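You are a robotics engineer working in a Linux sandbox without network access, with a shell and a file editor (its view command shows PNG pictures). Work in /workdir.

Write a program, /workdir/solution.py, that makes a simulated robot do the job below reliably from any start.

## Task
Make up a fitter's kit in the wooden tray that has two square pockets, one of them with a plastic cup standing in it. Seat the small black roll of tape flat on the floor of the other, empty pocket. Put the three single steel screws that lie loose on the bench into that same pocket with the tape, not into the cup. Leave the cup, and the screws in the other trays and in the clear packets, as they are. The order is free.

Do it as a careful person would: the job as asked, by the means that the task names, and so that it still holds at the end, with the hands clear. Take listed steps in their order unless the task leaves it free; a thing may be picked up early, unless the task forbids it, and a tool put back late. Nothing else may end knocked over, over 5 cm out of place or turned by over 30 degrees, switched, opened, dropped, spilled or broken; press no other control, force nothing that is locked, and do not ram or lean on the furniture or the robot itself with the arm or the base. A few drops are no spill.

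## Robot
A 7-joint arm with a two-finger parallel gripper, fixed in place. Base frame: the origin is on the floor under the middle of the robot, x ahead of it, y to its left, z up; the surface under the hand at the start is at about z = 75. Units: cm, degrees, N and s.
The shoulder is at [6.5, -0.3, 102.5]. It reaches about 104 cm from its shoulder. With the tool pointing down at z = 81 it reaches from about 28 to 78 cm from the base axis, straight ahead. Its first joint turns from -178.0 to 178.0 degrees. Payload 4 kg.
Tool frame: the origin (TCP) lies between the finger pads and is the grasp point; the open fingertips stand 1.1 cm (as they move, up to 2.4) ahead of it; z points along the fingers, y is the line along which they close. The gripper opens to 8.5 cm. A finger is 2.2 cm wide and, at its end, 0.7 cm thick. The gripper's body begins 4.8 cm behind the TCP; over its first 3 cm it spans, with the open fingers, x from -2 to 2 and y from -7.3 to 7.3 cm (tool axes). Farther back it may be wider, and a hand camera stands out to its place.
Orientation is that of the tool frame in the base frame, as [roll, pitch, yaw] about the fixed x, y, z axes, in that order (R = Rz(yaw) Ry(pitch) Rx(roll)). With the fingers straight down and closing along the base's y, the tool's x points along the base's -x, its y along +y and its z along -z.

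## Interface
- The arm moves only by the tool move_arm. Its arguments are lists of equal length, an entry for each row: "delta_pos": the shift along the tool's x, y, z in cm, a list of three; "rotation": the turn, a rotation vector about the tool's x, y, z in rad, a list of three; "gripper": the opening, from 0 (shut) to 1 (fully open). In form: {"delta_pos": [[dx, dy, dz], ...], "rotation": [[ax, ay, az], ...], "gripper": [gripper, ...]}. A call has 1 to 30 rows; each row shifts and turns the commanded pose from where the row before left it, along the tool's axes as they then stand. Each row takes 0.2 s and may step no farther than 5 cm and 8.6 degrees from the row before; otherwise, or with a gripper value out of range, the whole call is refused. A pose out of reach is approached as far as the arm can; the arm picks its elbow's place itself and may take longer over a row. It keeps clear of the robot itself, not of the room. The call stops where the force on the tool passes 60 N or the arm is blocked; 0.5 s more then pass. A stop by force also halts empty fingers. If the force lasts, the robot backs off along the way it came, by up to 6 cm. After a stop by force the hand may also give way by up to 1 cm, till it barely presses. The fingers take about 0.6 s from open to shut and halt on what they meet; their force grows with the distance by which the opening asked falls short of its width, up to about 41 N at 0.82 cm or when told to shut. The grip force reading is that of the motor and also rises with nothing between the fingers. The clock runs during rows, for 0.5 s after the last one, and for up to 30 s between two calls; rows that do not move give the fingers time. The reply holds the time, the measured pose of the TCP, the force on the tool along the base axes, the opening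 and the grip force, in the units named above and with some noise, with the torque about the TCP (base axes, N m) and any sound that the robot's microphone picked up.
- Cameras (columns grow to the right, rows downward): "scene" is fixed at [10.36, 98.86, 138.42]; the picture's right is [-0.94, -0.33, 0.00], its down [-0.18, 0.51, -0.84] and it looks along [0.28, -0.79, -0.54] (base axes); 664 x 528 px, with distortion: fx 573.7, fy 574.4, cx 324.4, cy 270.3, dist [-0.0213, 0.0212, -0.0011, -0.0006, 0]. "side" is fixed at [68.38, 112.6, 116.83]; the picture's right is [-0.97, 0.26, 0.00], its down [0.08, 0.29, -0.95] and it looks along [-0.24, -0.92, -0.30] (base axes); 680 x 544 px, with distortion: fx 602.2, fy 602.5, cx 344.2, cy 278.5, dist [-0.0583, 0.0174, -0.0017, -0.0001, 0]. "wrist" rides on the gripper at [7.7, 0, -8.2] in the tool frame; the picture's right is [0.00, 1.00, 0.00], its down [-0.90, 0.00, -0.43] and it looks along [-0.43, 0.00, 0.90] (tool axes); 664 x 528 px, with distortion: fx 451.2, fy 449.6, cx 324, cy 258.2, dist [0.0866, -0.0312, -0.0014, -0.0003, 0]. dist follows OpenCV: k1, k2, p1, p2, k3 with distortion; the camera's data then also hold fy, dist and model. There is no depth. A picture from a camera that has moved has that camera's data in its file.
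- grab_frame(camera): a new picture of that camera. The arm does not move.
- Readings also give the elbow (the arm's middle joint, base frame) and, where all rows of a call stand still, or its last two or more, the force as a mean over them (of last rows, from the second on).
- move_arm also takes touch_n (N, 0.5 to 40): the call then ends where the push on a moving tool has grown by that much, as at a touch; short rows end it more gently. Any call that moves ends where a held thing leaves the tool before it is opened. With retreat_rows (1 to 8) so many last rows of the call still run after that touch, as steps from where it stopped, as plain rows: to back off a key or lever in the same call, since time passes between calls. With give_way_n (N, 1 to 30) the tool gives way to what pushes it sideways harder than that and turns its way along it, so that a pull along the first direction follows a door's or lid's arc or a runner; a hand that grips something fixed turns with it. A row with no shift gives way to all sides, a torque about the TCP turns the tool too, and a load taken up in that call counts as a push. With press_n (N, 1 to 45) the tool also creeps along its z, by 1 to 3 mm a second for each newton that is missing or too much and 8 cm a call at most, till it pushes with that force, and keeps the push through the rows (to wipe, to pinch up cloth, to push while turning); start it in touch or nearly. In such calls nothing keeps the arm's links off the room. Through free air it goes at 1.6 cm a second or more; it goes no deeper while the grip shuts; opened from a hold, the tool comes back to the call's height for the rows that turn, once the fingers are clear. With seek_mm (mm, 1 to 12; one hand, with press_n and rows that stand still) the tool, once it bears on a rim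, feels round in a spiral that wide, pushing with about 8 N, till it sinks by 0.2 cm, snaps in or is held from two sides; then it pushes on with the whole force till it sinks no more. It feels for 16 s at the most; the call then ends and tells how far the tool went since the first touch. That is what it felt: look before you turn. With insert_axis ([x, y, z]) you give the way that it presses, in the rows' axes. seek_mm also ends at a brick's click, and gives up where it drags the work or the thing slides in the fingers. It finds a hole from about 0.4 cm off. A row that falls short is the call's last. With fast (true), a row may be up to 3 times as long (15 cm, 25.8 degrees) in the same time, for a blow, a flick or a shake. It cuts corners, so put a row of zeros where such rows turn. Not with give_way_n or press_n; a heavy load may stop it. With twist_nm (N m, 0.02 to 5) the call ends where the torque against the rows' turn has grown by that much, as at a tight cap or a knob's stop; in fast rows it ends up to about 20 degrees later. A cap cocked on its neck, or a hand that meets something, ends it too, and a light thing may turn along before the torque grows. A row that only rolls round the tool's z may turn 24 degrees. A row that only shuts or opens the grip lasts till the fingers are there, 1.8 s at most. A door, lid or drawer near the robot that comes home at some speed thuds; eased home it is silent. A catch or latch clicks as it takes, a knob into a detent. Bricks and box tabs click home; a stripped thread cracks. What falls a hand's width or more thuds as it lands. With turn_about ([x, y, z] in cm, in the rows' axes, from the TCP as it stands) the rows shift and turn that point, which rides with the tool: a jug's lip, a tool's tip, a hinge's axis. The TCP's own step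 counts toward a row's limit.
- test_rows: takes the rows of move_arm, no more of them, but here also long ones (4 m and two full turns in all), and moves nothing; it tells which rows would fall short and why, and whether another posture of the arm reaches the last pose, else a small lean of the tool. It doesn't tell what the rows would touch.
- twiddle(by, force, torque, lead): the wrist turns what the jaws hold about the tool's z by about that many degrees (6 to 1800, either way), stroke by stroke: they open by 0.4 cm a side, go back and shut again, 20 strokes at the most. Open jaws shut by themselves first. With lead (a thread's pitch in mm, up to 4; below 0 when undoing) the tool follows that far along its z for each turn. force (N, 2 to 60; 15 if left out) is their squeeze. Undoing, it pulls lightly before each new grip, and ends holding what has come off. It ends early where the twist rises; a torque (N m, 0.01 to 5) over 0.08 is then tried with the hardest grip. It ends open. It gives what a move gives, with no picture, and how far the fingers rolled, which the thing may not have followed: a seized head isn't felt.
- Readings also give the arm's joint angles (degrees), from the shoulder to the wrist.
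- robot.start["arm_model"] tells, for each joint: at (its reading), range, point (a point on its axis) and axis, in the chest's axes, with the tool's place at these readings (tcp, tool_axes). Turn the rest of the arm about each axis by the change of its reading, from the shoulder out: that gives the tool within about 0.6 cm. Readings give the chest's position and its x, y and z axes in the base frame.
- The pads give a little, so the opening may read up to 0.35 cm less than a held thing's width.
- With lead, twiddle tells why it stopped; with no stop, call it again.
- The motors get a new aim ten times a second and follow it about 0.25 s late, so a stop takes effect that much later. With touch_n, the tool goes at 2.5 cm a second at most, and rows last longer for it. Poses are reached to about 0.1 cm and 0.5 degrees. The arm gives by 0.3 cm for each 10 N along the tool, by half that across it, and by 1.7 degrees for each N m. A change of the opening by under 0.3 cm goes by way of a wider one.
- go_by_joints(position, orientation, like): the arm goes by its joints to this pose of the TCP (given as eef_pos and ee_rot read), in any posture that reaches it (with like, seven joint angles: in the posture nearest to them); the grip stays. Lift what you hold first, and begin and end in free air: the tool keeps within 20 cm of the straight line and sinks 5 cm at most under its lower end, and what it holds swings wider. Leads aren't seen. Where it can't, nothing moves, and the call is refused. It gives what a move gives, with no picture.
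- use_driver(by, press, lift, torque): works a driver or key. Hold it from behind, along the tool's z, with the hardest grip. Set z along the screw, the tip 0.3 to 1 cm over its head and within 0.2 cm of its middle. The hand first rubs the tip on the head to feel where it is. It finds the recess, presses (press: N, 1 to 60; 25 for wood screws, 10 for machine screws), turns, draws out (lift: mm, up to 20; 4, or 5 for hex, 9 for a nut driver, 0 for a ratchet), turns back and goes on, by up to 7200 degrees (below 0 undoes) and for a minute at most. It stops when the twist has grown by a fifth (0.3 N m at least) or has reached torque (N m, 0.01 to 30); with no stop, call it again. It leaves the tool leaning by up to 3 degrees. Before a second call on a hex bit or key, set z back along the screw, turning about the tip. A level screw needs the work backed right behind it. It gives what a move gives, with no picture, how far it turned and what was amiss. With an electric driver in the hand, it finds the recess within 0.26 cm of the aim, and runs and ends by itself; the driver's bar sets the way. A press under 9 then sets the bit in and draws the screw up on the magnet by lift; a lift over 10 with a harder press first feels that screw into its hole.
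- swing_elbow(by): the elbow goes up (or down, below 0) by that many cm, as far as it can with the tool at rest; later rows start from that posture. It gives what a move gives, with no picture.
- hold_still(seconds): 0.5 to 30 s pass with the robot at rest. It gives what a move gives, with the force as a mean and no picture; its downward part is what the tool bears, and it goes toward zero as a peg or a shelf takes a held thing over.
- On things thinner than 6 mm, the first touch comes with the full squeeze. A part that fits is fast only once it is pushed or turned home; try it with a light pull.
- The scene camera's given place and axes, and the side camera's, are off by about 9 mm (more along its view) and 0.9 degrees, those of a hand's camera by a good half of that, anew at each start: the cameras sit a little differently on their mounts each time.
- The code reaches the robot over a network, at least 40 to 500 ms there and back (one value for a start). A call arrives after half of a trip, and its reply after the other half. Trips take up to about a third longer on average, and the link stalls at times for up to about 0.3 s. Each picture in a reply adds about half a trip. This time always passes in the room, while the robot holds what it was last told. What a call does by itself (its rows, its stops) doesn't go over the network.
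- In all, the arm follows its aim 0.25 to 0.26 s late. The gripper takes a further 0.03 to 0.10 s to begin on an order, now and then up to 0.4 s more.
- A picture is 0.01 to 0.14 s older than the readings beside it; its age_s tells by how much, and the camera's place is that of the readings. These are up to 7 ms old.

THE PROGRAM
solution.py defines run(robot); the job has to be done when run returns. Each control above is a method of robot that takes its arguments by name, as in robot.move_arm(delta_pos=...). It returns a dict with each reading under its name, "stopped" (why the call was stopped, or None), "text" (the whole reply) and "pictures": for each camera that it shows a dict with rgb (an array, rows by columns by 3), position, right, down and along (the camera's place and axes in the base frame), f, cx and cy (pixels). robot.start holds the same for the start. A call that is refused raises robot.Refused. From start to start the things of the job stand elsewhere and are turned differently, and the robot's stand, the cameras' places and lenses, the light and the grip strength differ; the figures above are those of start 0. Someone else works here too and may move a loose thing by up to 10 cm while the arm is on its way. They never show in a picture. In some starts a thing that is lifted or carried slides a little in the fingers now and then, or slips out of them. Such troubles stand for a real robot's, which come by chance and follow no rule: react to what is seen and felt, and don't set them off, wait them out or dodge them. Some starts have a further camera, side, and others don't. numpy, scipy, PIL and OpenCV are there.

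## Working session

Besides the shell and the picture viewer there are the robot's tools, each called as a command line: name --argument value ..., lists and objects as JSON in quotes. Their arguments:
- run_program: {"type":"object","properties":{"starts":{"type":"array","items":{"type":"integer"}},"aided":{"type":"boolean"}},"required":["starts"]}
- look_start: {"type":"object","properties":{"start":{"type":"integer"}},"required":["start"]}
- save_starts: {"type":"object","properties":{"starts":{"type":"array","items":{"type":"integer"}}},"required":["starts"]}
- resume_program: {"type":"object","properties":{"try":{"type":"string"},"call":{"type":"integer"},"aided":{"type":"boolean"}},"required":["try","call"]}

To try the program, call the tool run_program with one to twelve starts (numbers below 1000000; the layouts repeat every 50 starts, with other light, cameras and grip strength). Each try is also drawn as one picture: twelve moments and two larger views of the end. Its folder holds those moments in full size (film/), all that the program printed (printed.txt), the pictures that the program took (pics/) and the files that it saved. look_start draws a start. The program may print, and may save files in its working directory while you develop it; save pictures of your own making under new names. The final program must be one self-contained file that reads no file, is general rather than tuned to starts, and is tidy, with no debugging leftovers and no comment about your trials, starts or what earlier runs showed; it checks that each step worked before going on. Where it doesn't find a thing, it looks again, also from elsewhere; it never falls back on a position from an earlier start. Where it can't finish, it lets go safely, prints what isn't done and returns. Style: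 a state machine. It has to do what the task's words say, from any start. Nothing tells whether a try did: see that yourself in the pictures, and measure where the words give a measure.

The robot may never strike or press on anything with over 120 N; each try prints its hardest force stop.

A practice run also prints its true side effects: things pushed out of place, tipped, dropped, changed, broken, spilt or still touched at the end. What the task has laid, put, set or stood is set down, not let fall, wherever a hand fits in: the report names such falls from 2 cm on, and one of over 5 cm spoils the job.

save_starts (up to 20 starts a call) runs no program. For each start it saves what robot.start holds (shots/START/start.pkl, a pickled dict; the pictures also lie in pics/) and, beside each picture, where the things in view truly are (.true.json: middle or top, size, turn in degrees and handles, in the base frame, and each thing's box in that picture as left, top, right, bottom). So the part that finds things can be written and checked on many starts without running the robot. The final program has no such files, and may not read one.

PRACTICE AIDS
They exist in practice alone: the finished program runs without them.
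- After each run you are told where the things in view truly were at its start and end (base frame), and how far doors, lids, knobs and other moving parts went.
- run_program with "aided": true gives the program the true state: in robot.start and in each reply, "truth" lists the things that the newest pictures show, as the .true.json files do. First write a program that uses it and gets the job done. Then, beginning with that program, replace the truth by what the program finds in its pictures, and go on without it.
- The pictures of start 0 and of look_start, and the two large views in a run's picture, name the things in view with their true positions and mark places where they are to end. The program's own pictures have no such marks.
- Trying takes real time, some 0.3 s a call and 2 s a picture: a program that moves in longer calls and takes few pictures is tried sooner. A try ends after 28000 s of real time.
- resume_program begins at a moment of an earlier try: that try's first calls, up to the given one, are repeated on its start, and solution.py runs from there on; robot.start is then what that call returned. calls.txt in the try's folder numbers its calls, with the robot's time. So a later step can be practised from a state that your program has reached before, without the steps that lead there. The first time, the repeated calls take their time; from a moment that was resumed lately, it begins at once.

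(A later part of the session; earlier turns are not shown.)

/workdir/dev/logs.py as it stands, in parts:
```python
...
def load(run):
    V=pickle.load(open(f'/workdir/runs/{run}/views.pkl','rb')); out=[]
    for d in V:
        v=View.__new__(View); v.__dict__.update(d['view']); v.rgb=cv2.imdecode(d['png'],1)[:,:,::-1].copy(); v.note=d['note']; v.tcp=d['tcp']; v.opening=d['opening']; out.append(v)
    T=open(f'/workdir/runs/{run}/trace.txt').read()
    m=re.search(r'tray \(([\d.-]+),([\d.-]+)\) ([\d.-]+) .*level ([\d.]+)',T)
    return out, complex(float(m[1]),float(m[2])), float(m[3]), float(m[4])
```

View /workdir/tmp/seq_c.png

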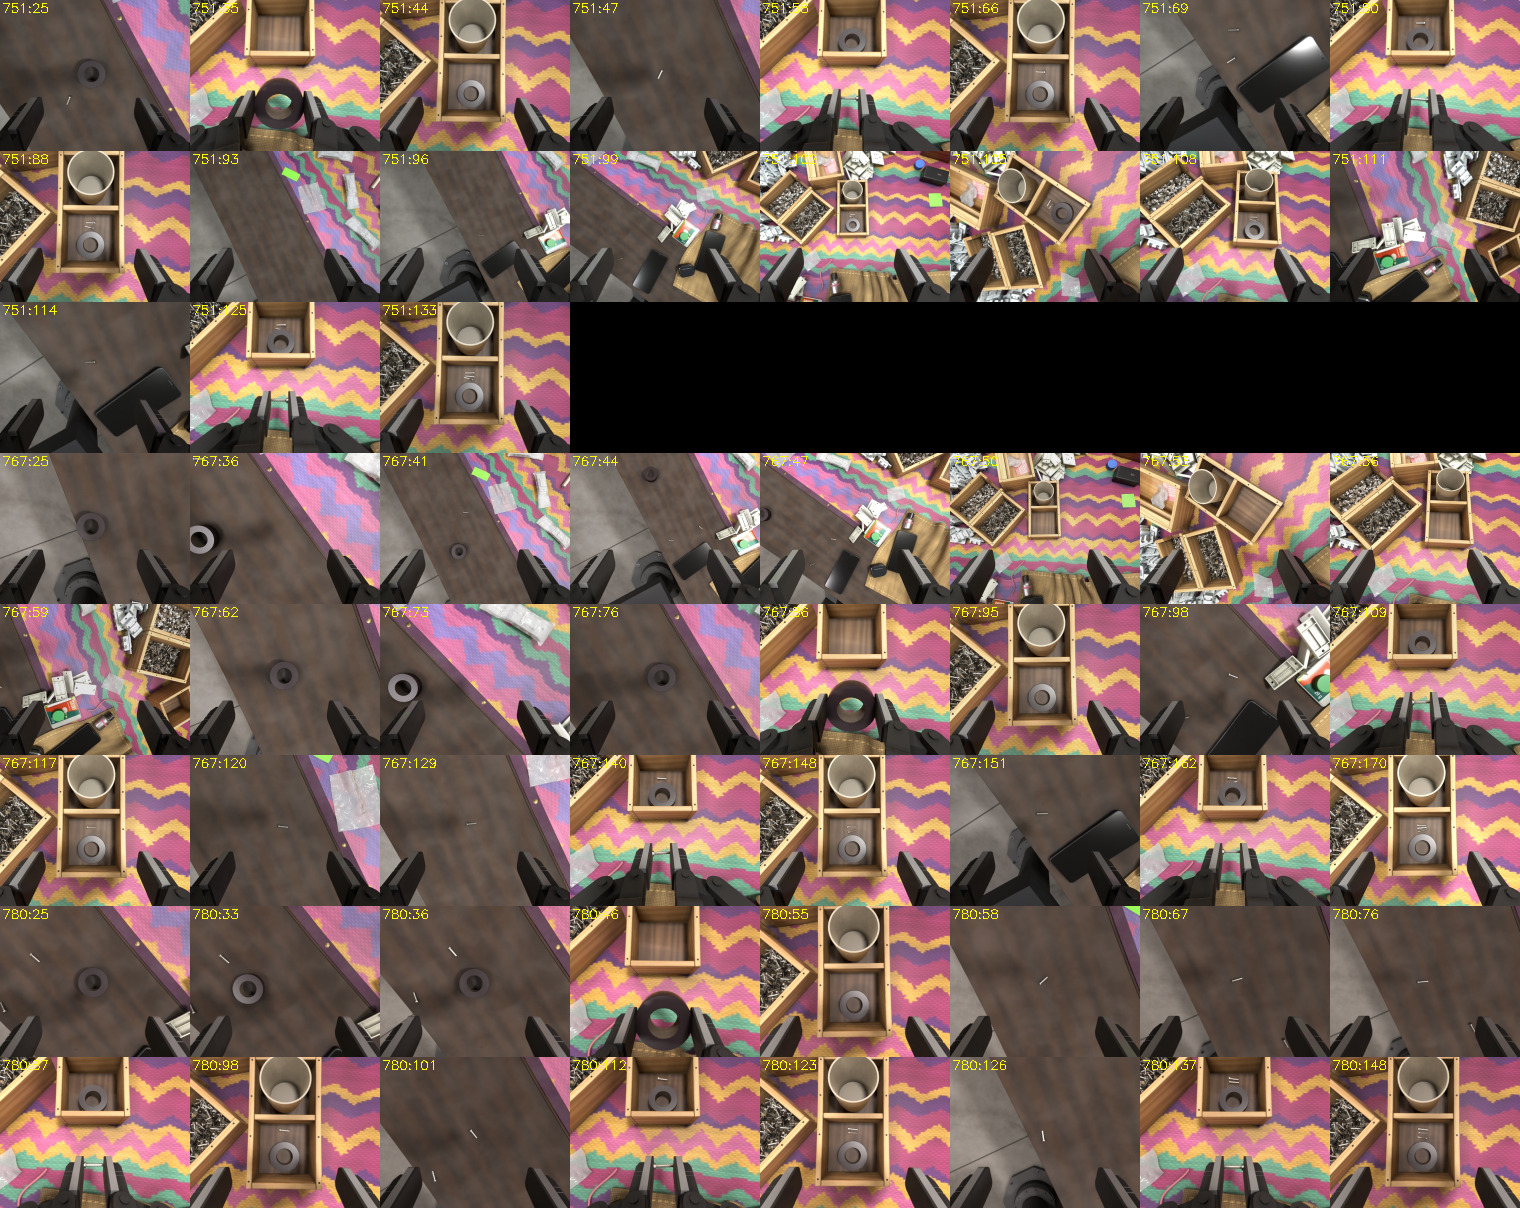

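View /workdir/tmp/seq_d.png

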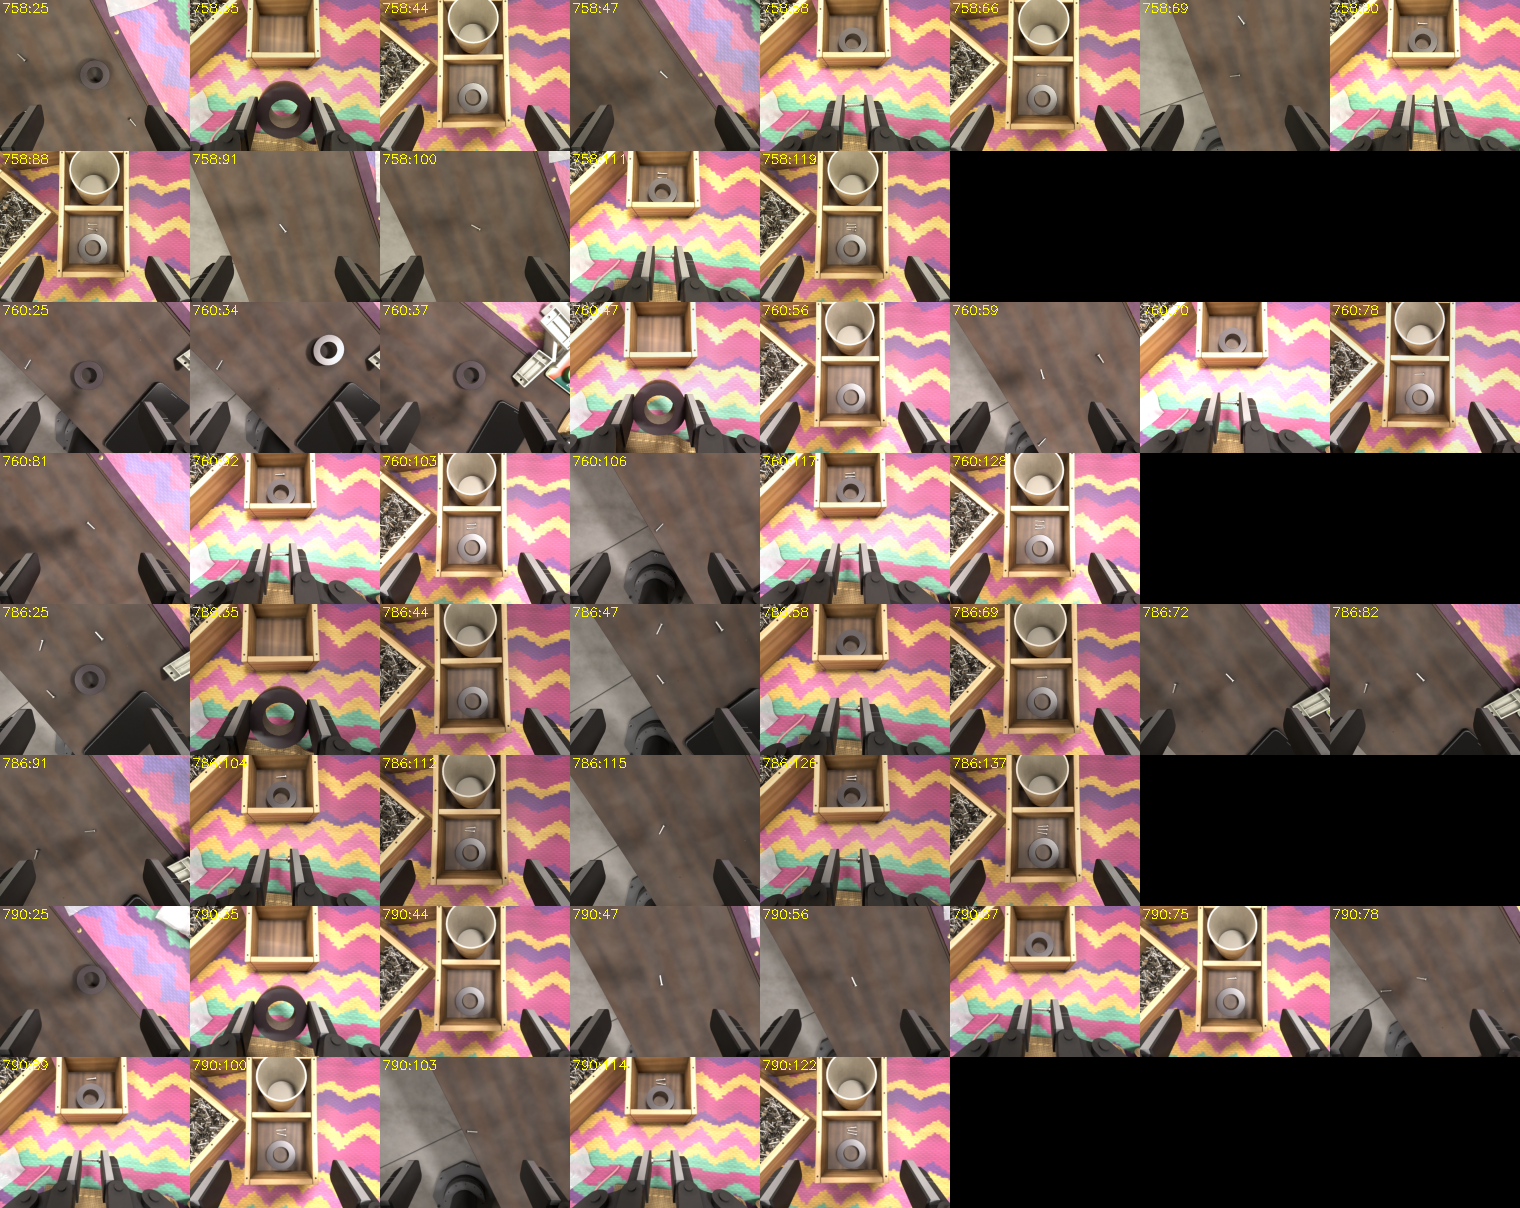

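View /workdir/tmp/seq_e.png

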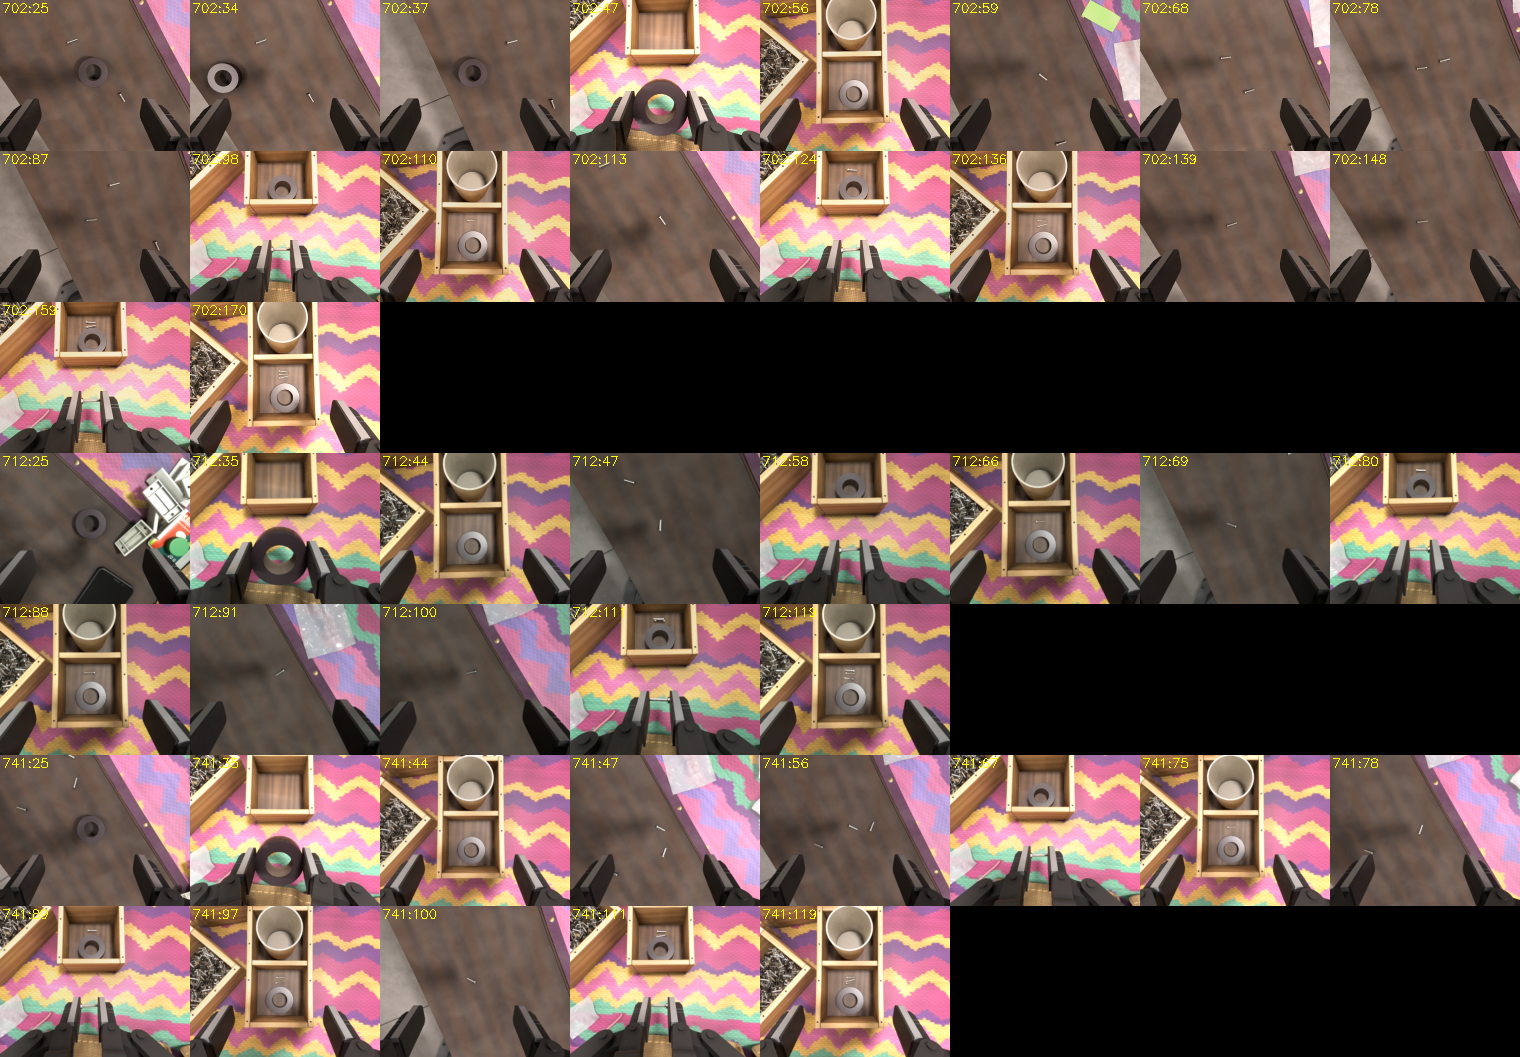

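```bash
cd /workdir; for p in 043_start727:25:34 043_start702:25:34 044_start760:25:34 044_start780:25:33 044_start767:25:36 044_start767:62:73 044_start763:25:35 043_start748:78:97 043_start721:69:88 044_start786:72:91 043_start702:68:87; do IFS=: read d a b <<<$p; echo "$d: $(awk -v a=$a -v b=$b '$1>=a && $1<=b {if(t) printf "%s(%.1f) ", substr($4,1,4), $2-t; t=$2}' runs/$d/calls.txt)"; done
python - <<'E'
import cv2, numpy as np, glob, json
rows=[]
for d,a,b in [('043_start727',25,34),('044_start780',25,33),('044_start767',25,36),('044_start767',62,73)]:
    ims=[]
    for c in (a,b):
        f=f'runs/{d}/pics/{c+1:03d}_wrist.png'
        j=json.load(open(f.replace('.png','.json')))
        print(d,c,np.round(j['position'],2))
        im=cv2.resize(cv2.imread(f),(398,317),interpolation=cv2.INTER_AREA); cv2.putText(im,f'{d[-3:]}:{c}',(4,16),0,0.6,(0,255,255),1); ims.append(im)
    rows.append(np.vstack(ims))
cv2.imwrite('tmp/tape.png',np.hstack(rows))
E
```

```text
043_start727: move(3.1) move(3.0) move(1.8) move(1.4) move(2.1) move(1.0) move(1.1) hold(1.4) grab(0.1) 
043_start702: move(2.3) move(3.1) move(1.7) move(1.7) move(1.7) move(1.1) move(1.4) hold(1.5) grab(0.3) 
044_start760: move(3.1) move(3.0) move(1.5) move(1.5) move(1.4) move(1.8) move(1.4) hold(1.5) grab(0.1) 
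044_start780: move(3.1) move(3.3) move(1.4) move(1.6) move(2.0) move(1.0) hold(1.6) grab(0.3) 
044_start767: move(2.6) move(3.2) move(1.6) move(1.7) move(1.0) move(1.5) move(2.1) move(1.2) move(1.2) hold(1.5) grab(0.3) 
044_start767: move(2.7) move(3.2) move(2.0) move(1.6) move(1.0) move(1.0) move(2.6) move(1.2) move(1.2) hold(1.6) grab(0.2) 
044_start763: move(2.4) move(2.9) move(2.2) move(1.5) move(0.8) move(1.1) move(4.2) move(1.4) hold(1.3) grab(0.1) 
043_start748: move(3.2) move(3.1) move(1.8) move(1.5) move(1.4) move(1.6) move(1.1) move(2.0) hold(1.4) grab(0.2) move(3.7) move(3.0) move(2.2) move(2.1) move(1.1) move(1.4) move(2.3) hold(1.4) grab(0.2) 
043_start721: move(3.2) move(3.1) move(2.1) move(1.4) move(1.5) move(1.8) move(1.0) move(1.7) hold(1.4) grab(0.1) move(3.0) move(3.0) move(2.1) move(2.1) move(1.0) move(1.5) move(1.4) hold(1.5) grab(0.1) 
044_start786: move(3.3) move(3.2) move(2.1) move(1.5) move(1.4) move(1.6) move(1.0) move(2.0) hold(1.4) grab(0.1) move(3.0) move(3.0) move(2.2) move(2.1) move(1.0) move(1.4) move(1.3) hold(1.3) grab(0.2) 
043_start702: move(2.9) move(3.1) move(2.5) move(4.4) move(1.3) move(0.9) move(1.5) move(1.3) hold(1.5) grab(0.2) move(2.9) move(3.1) move(2.1) move(3.3) move(1.1) move(1.6) move(1.5) hold(1.5) grab(0.2) Traceback (most recent call last):
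  File "<stdin>", line 7, in <module>
FileNotFoundError: [Errno 2] No such file or directory: 'runs/043_start727/pics/026_wrist.json'
```

View /workdir/tmp/tape.png

```text
The path /workdir/tmp/tape.png does not exist. Please provide a valid path.
```

```bash
cd /workdir; python - <<'E'
import cv2, numpy as np, glob, json
rows=[]
for d,a,b in [('043_start727',25,34),('044_start780',25,33),('044_start767',25,36),('044_start767',62,73)]:
    fs=sorted(glob.glob(f'runs/{d}/pics/*wrist.png'))
    grabs=[int(l.split()[0]) for l in open(f'runs/{d}/calls.txt') if l.split()[-1]=='grab_frame']
    m=dict(zip(grabs,fs[-len(grabs):]))
    ims=[]
    for c in (a,b):
        f=m[c]
        j=json.load(open(f.replace('.png','.json')))
        print(d,c,np.round(j['position'],2))
        im=cv2.resize(cv2.imread(f),(398,317),interpolation=cv2.INTER_AREA); cv2.putText(im,f'{d[-3:]}:{c}',(4,16),0,0.6,(0,255,255),1); ims.append(im)
    rows.append(np.vstack(ims))
cv2.imwrite('tmp/tape.png',np.hstack(rows))
E
```

```text
043_start727 25 [27.86 51.99 98.17]
043_start727 34 [27.82 52.03 98.35]
044_start780 25 [44.97 43.45 98.51]
044_start780 33 [45.09 43.81 98.41]
044_start767 25 [25.33 52.28 98.42]
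044_start767 36 [45.73 53.76 98.3 ]
044_start767 62 [32.56 60.29 98.25]
044_start767 73 [51.73 48.72 98.38]
```

View /workdir/tmp/tape.png

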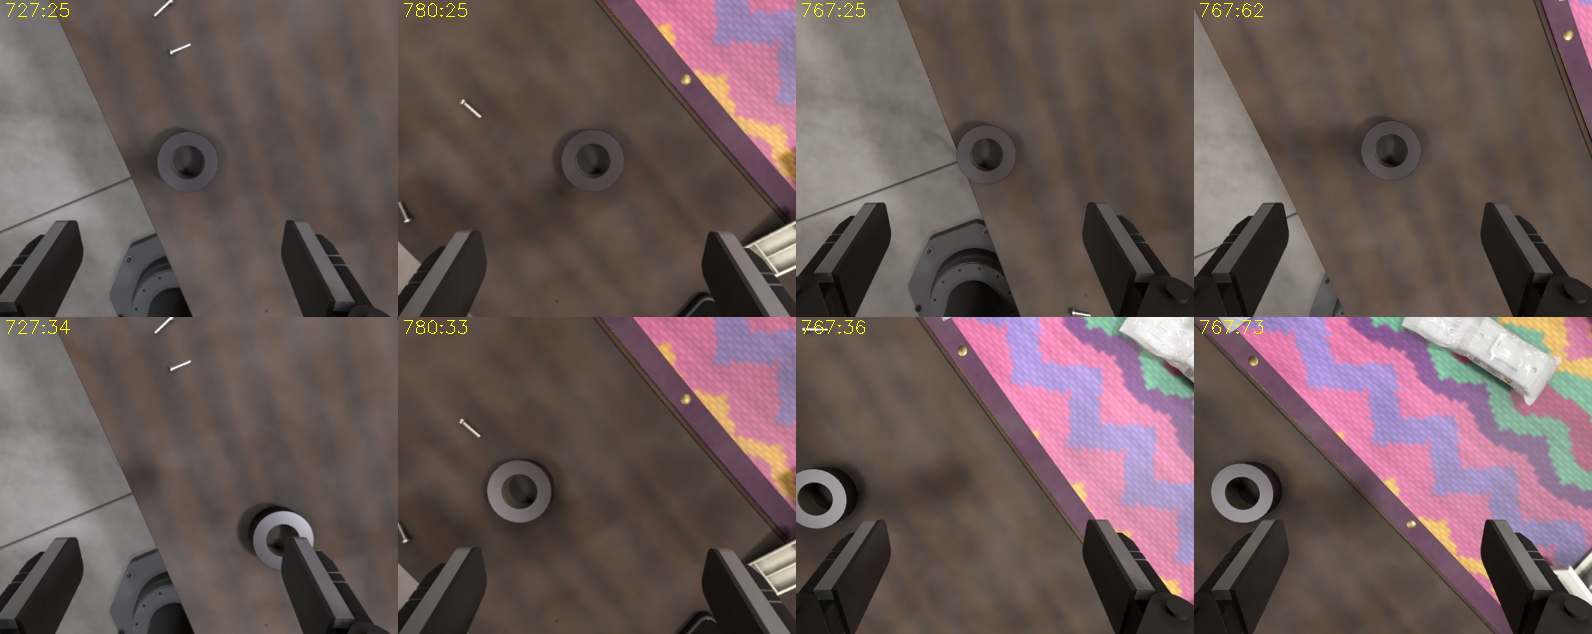

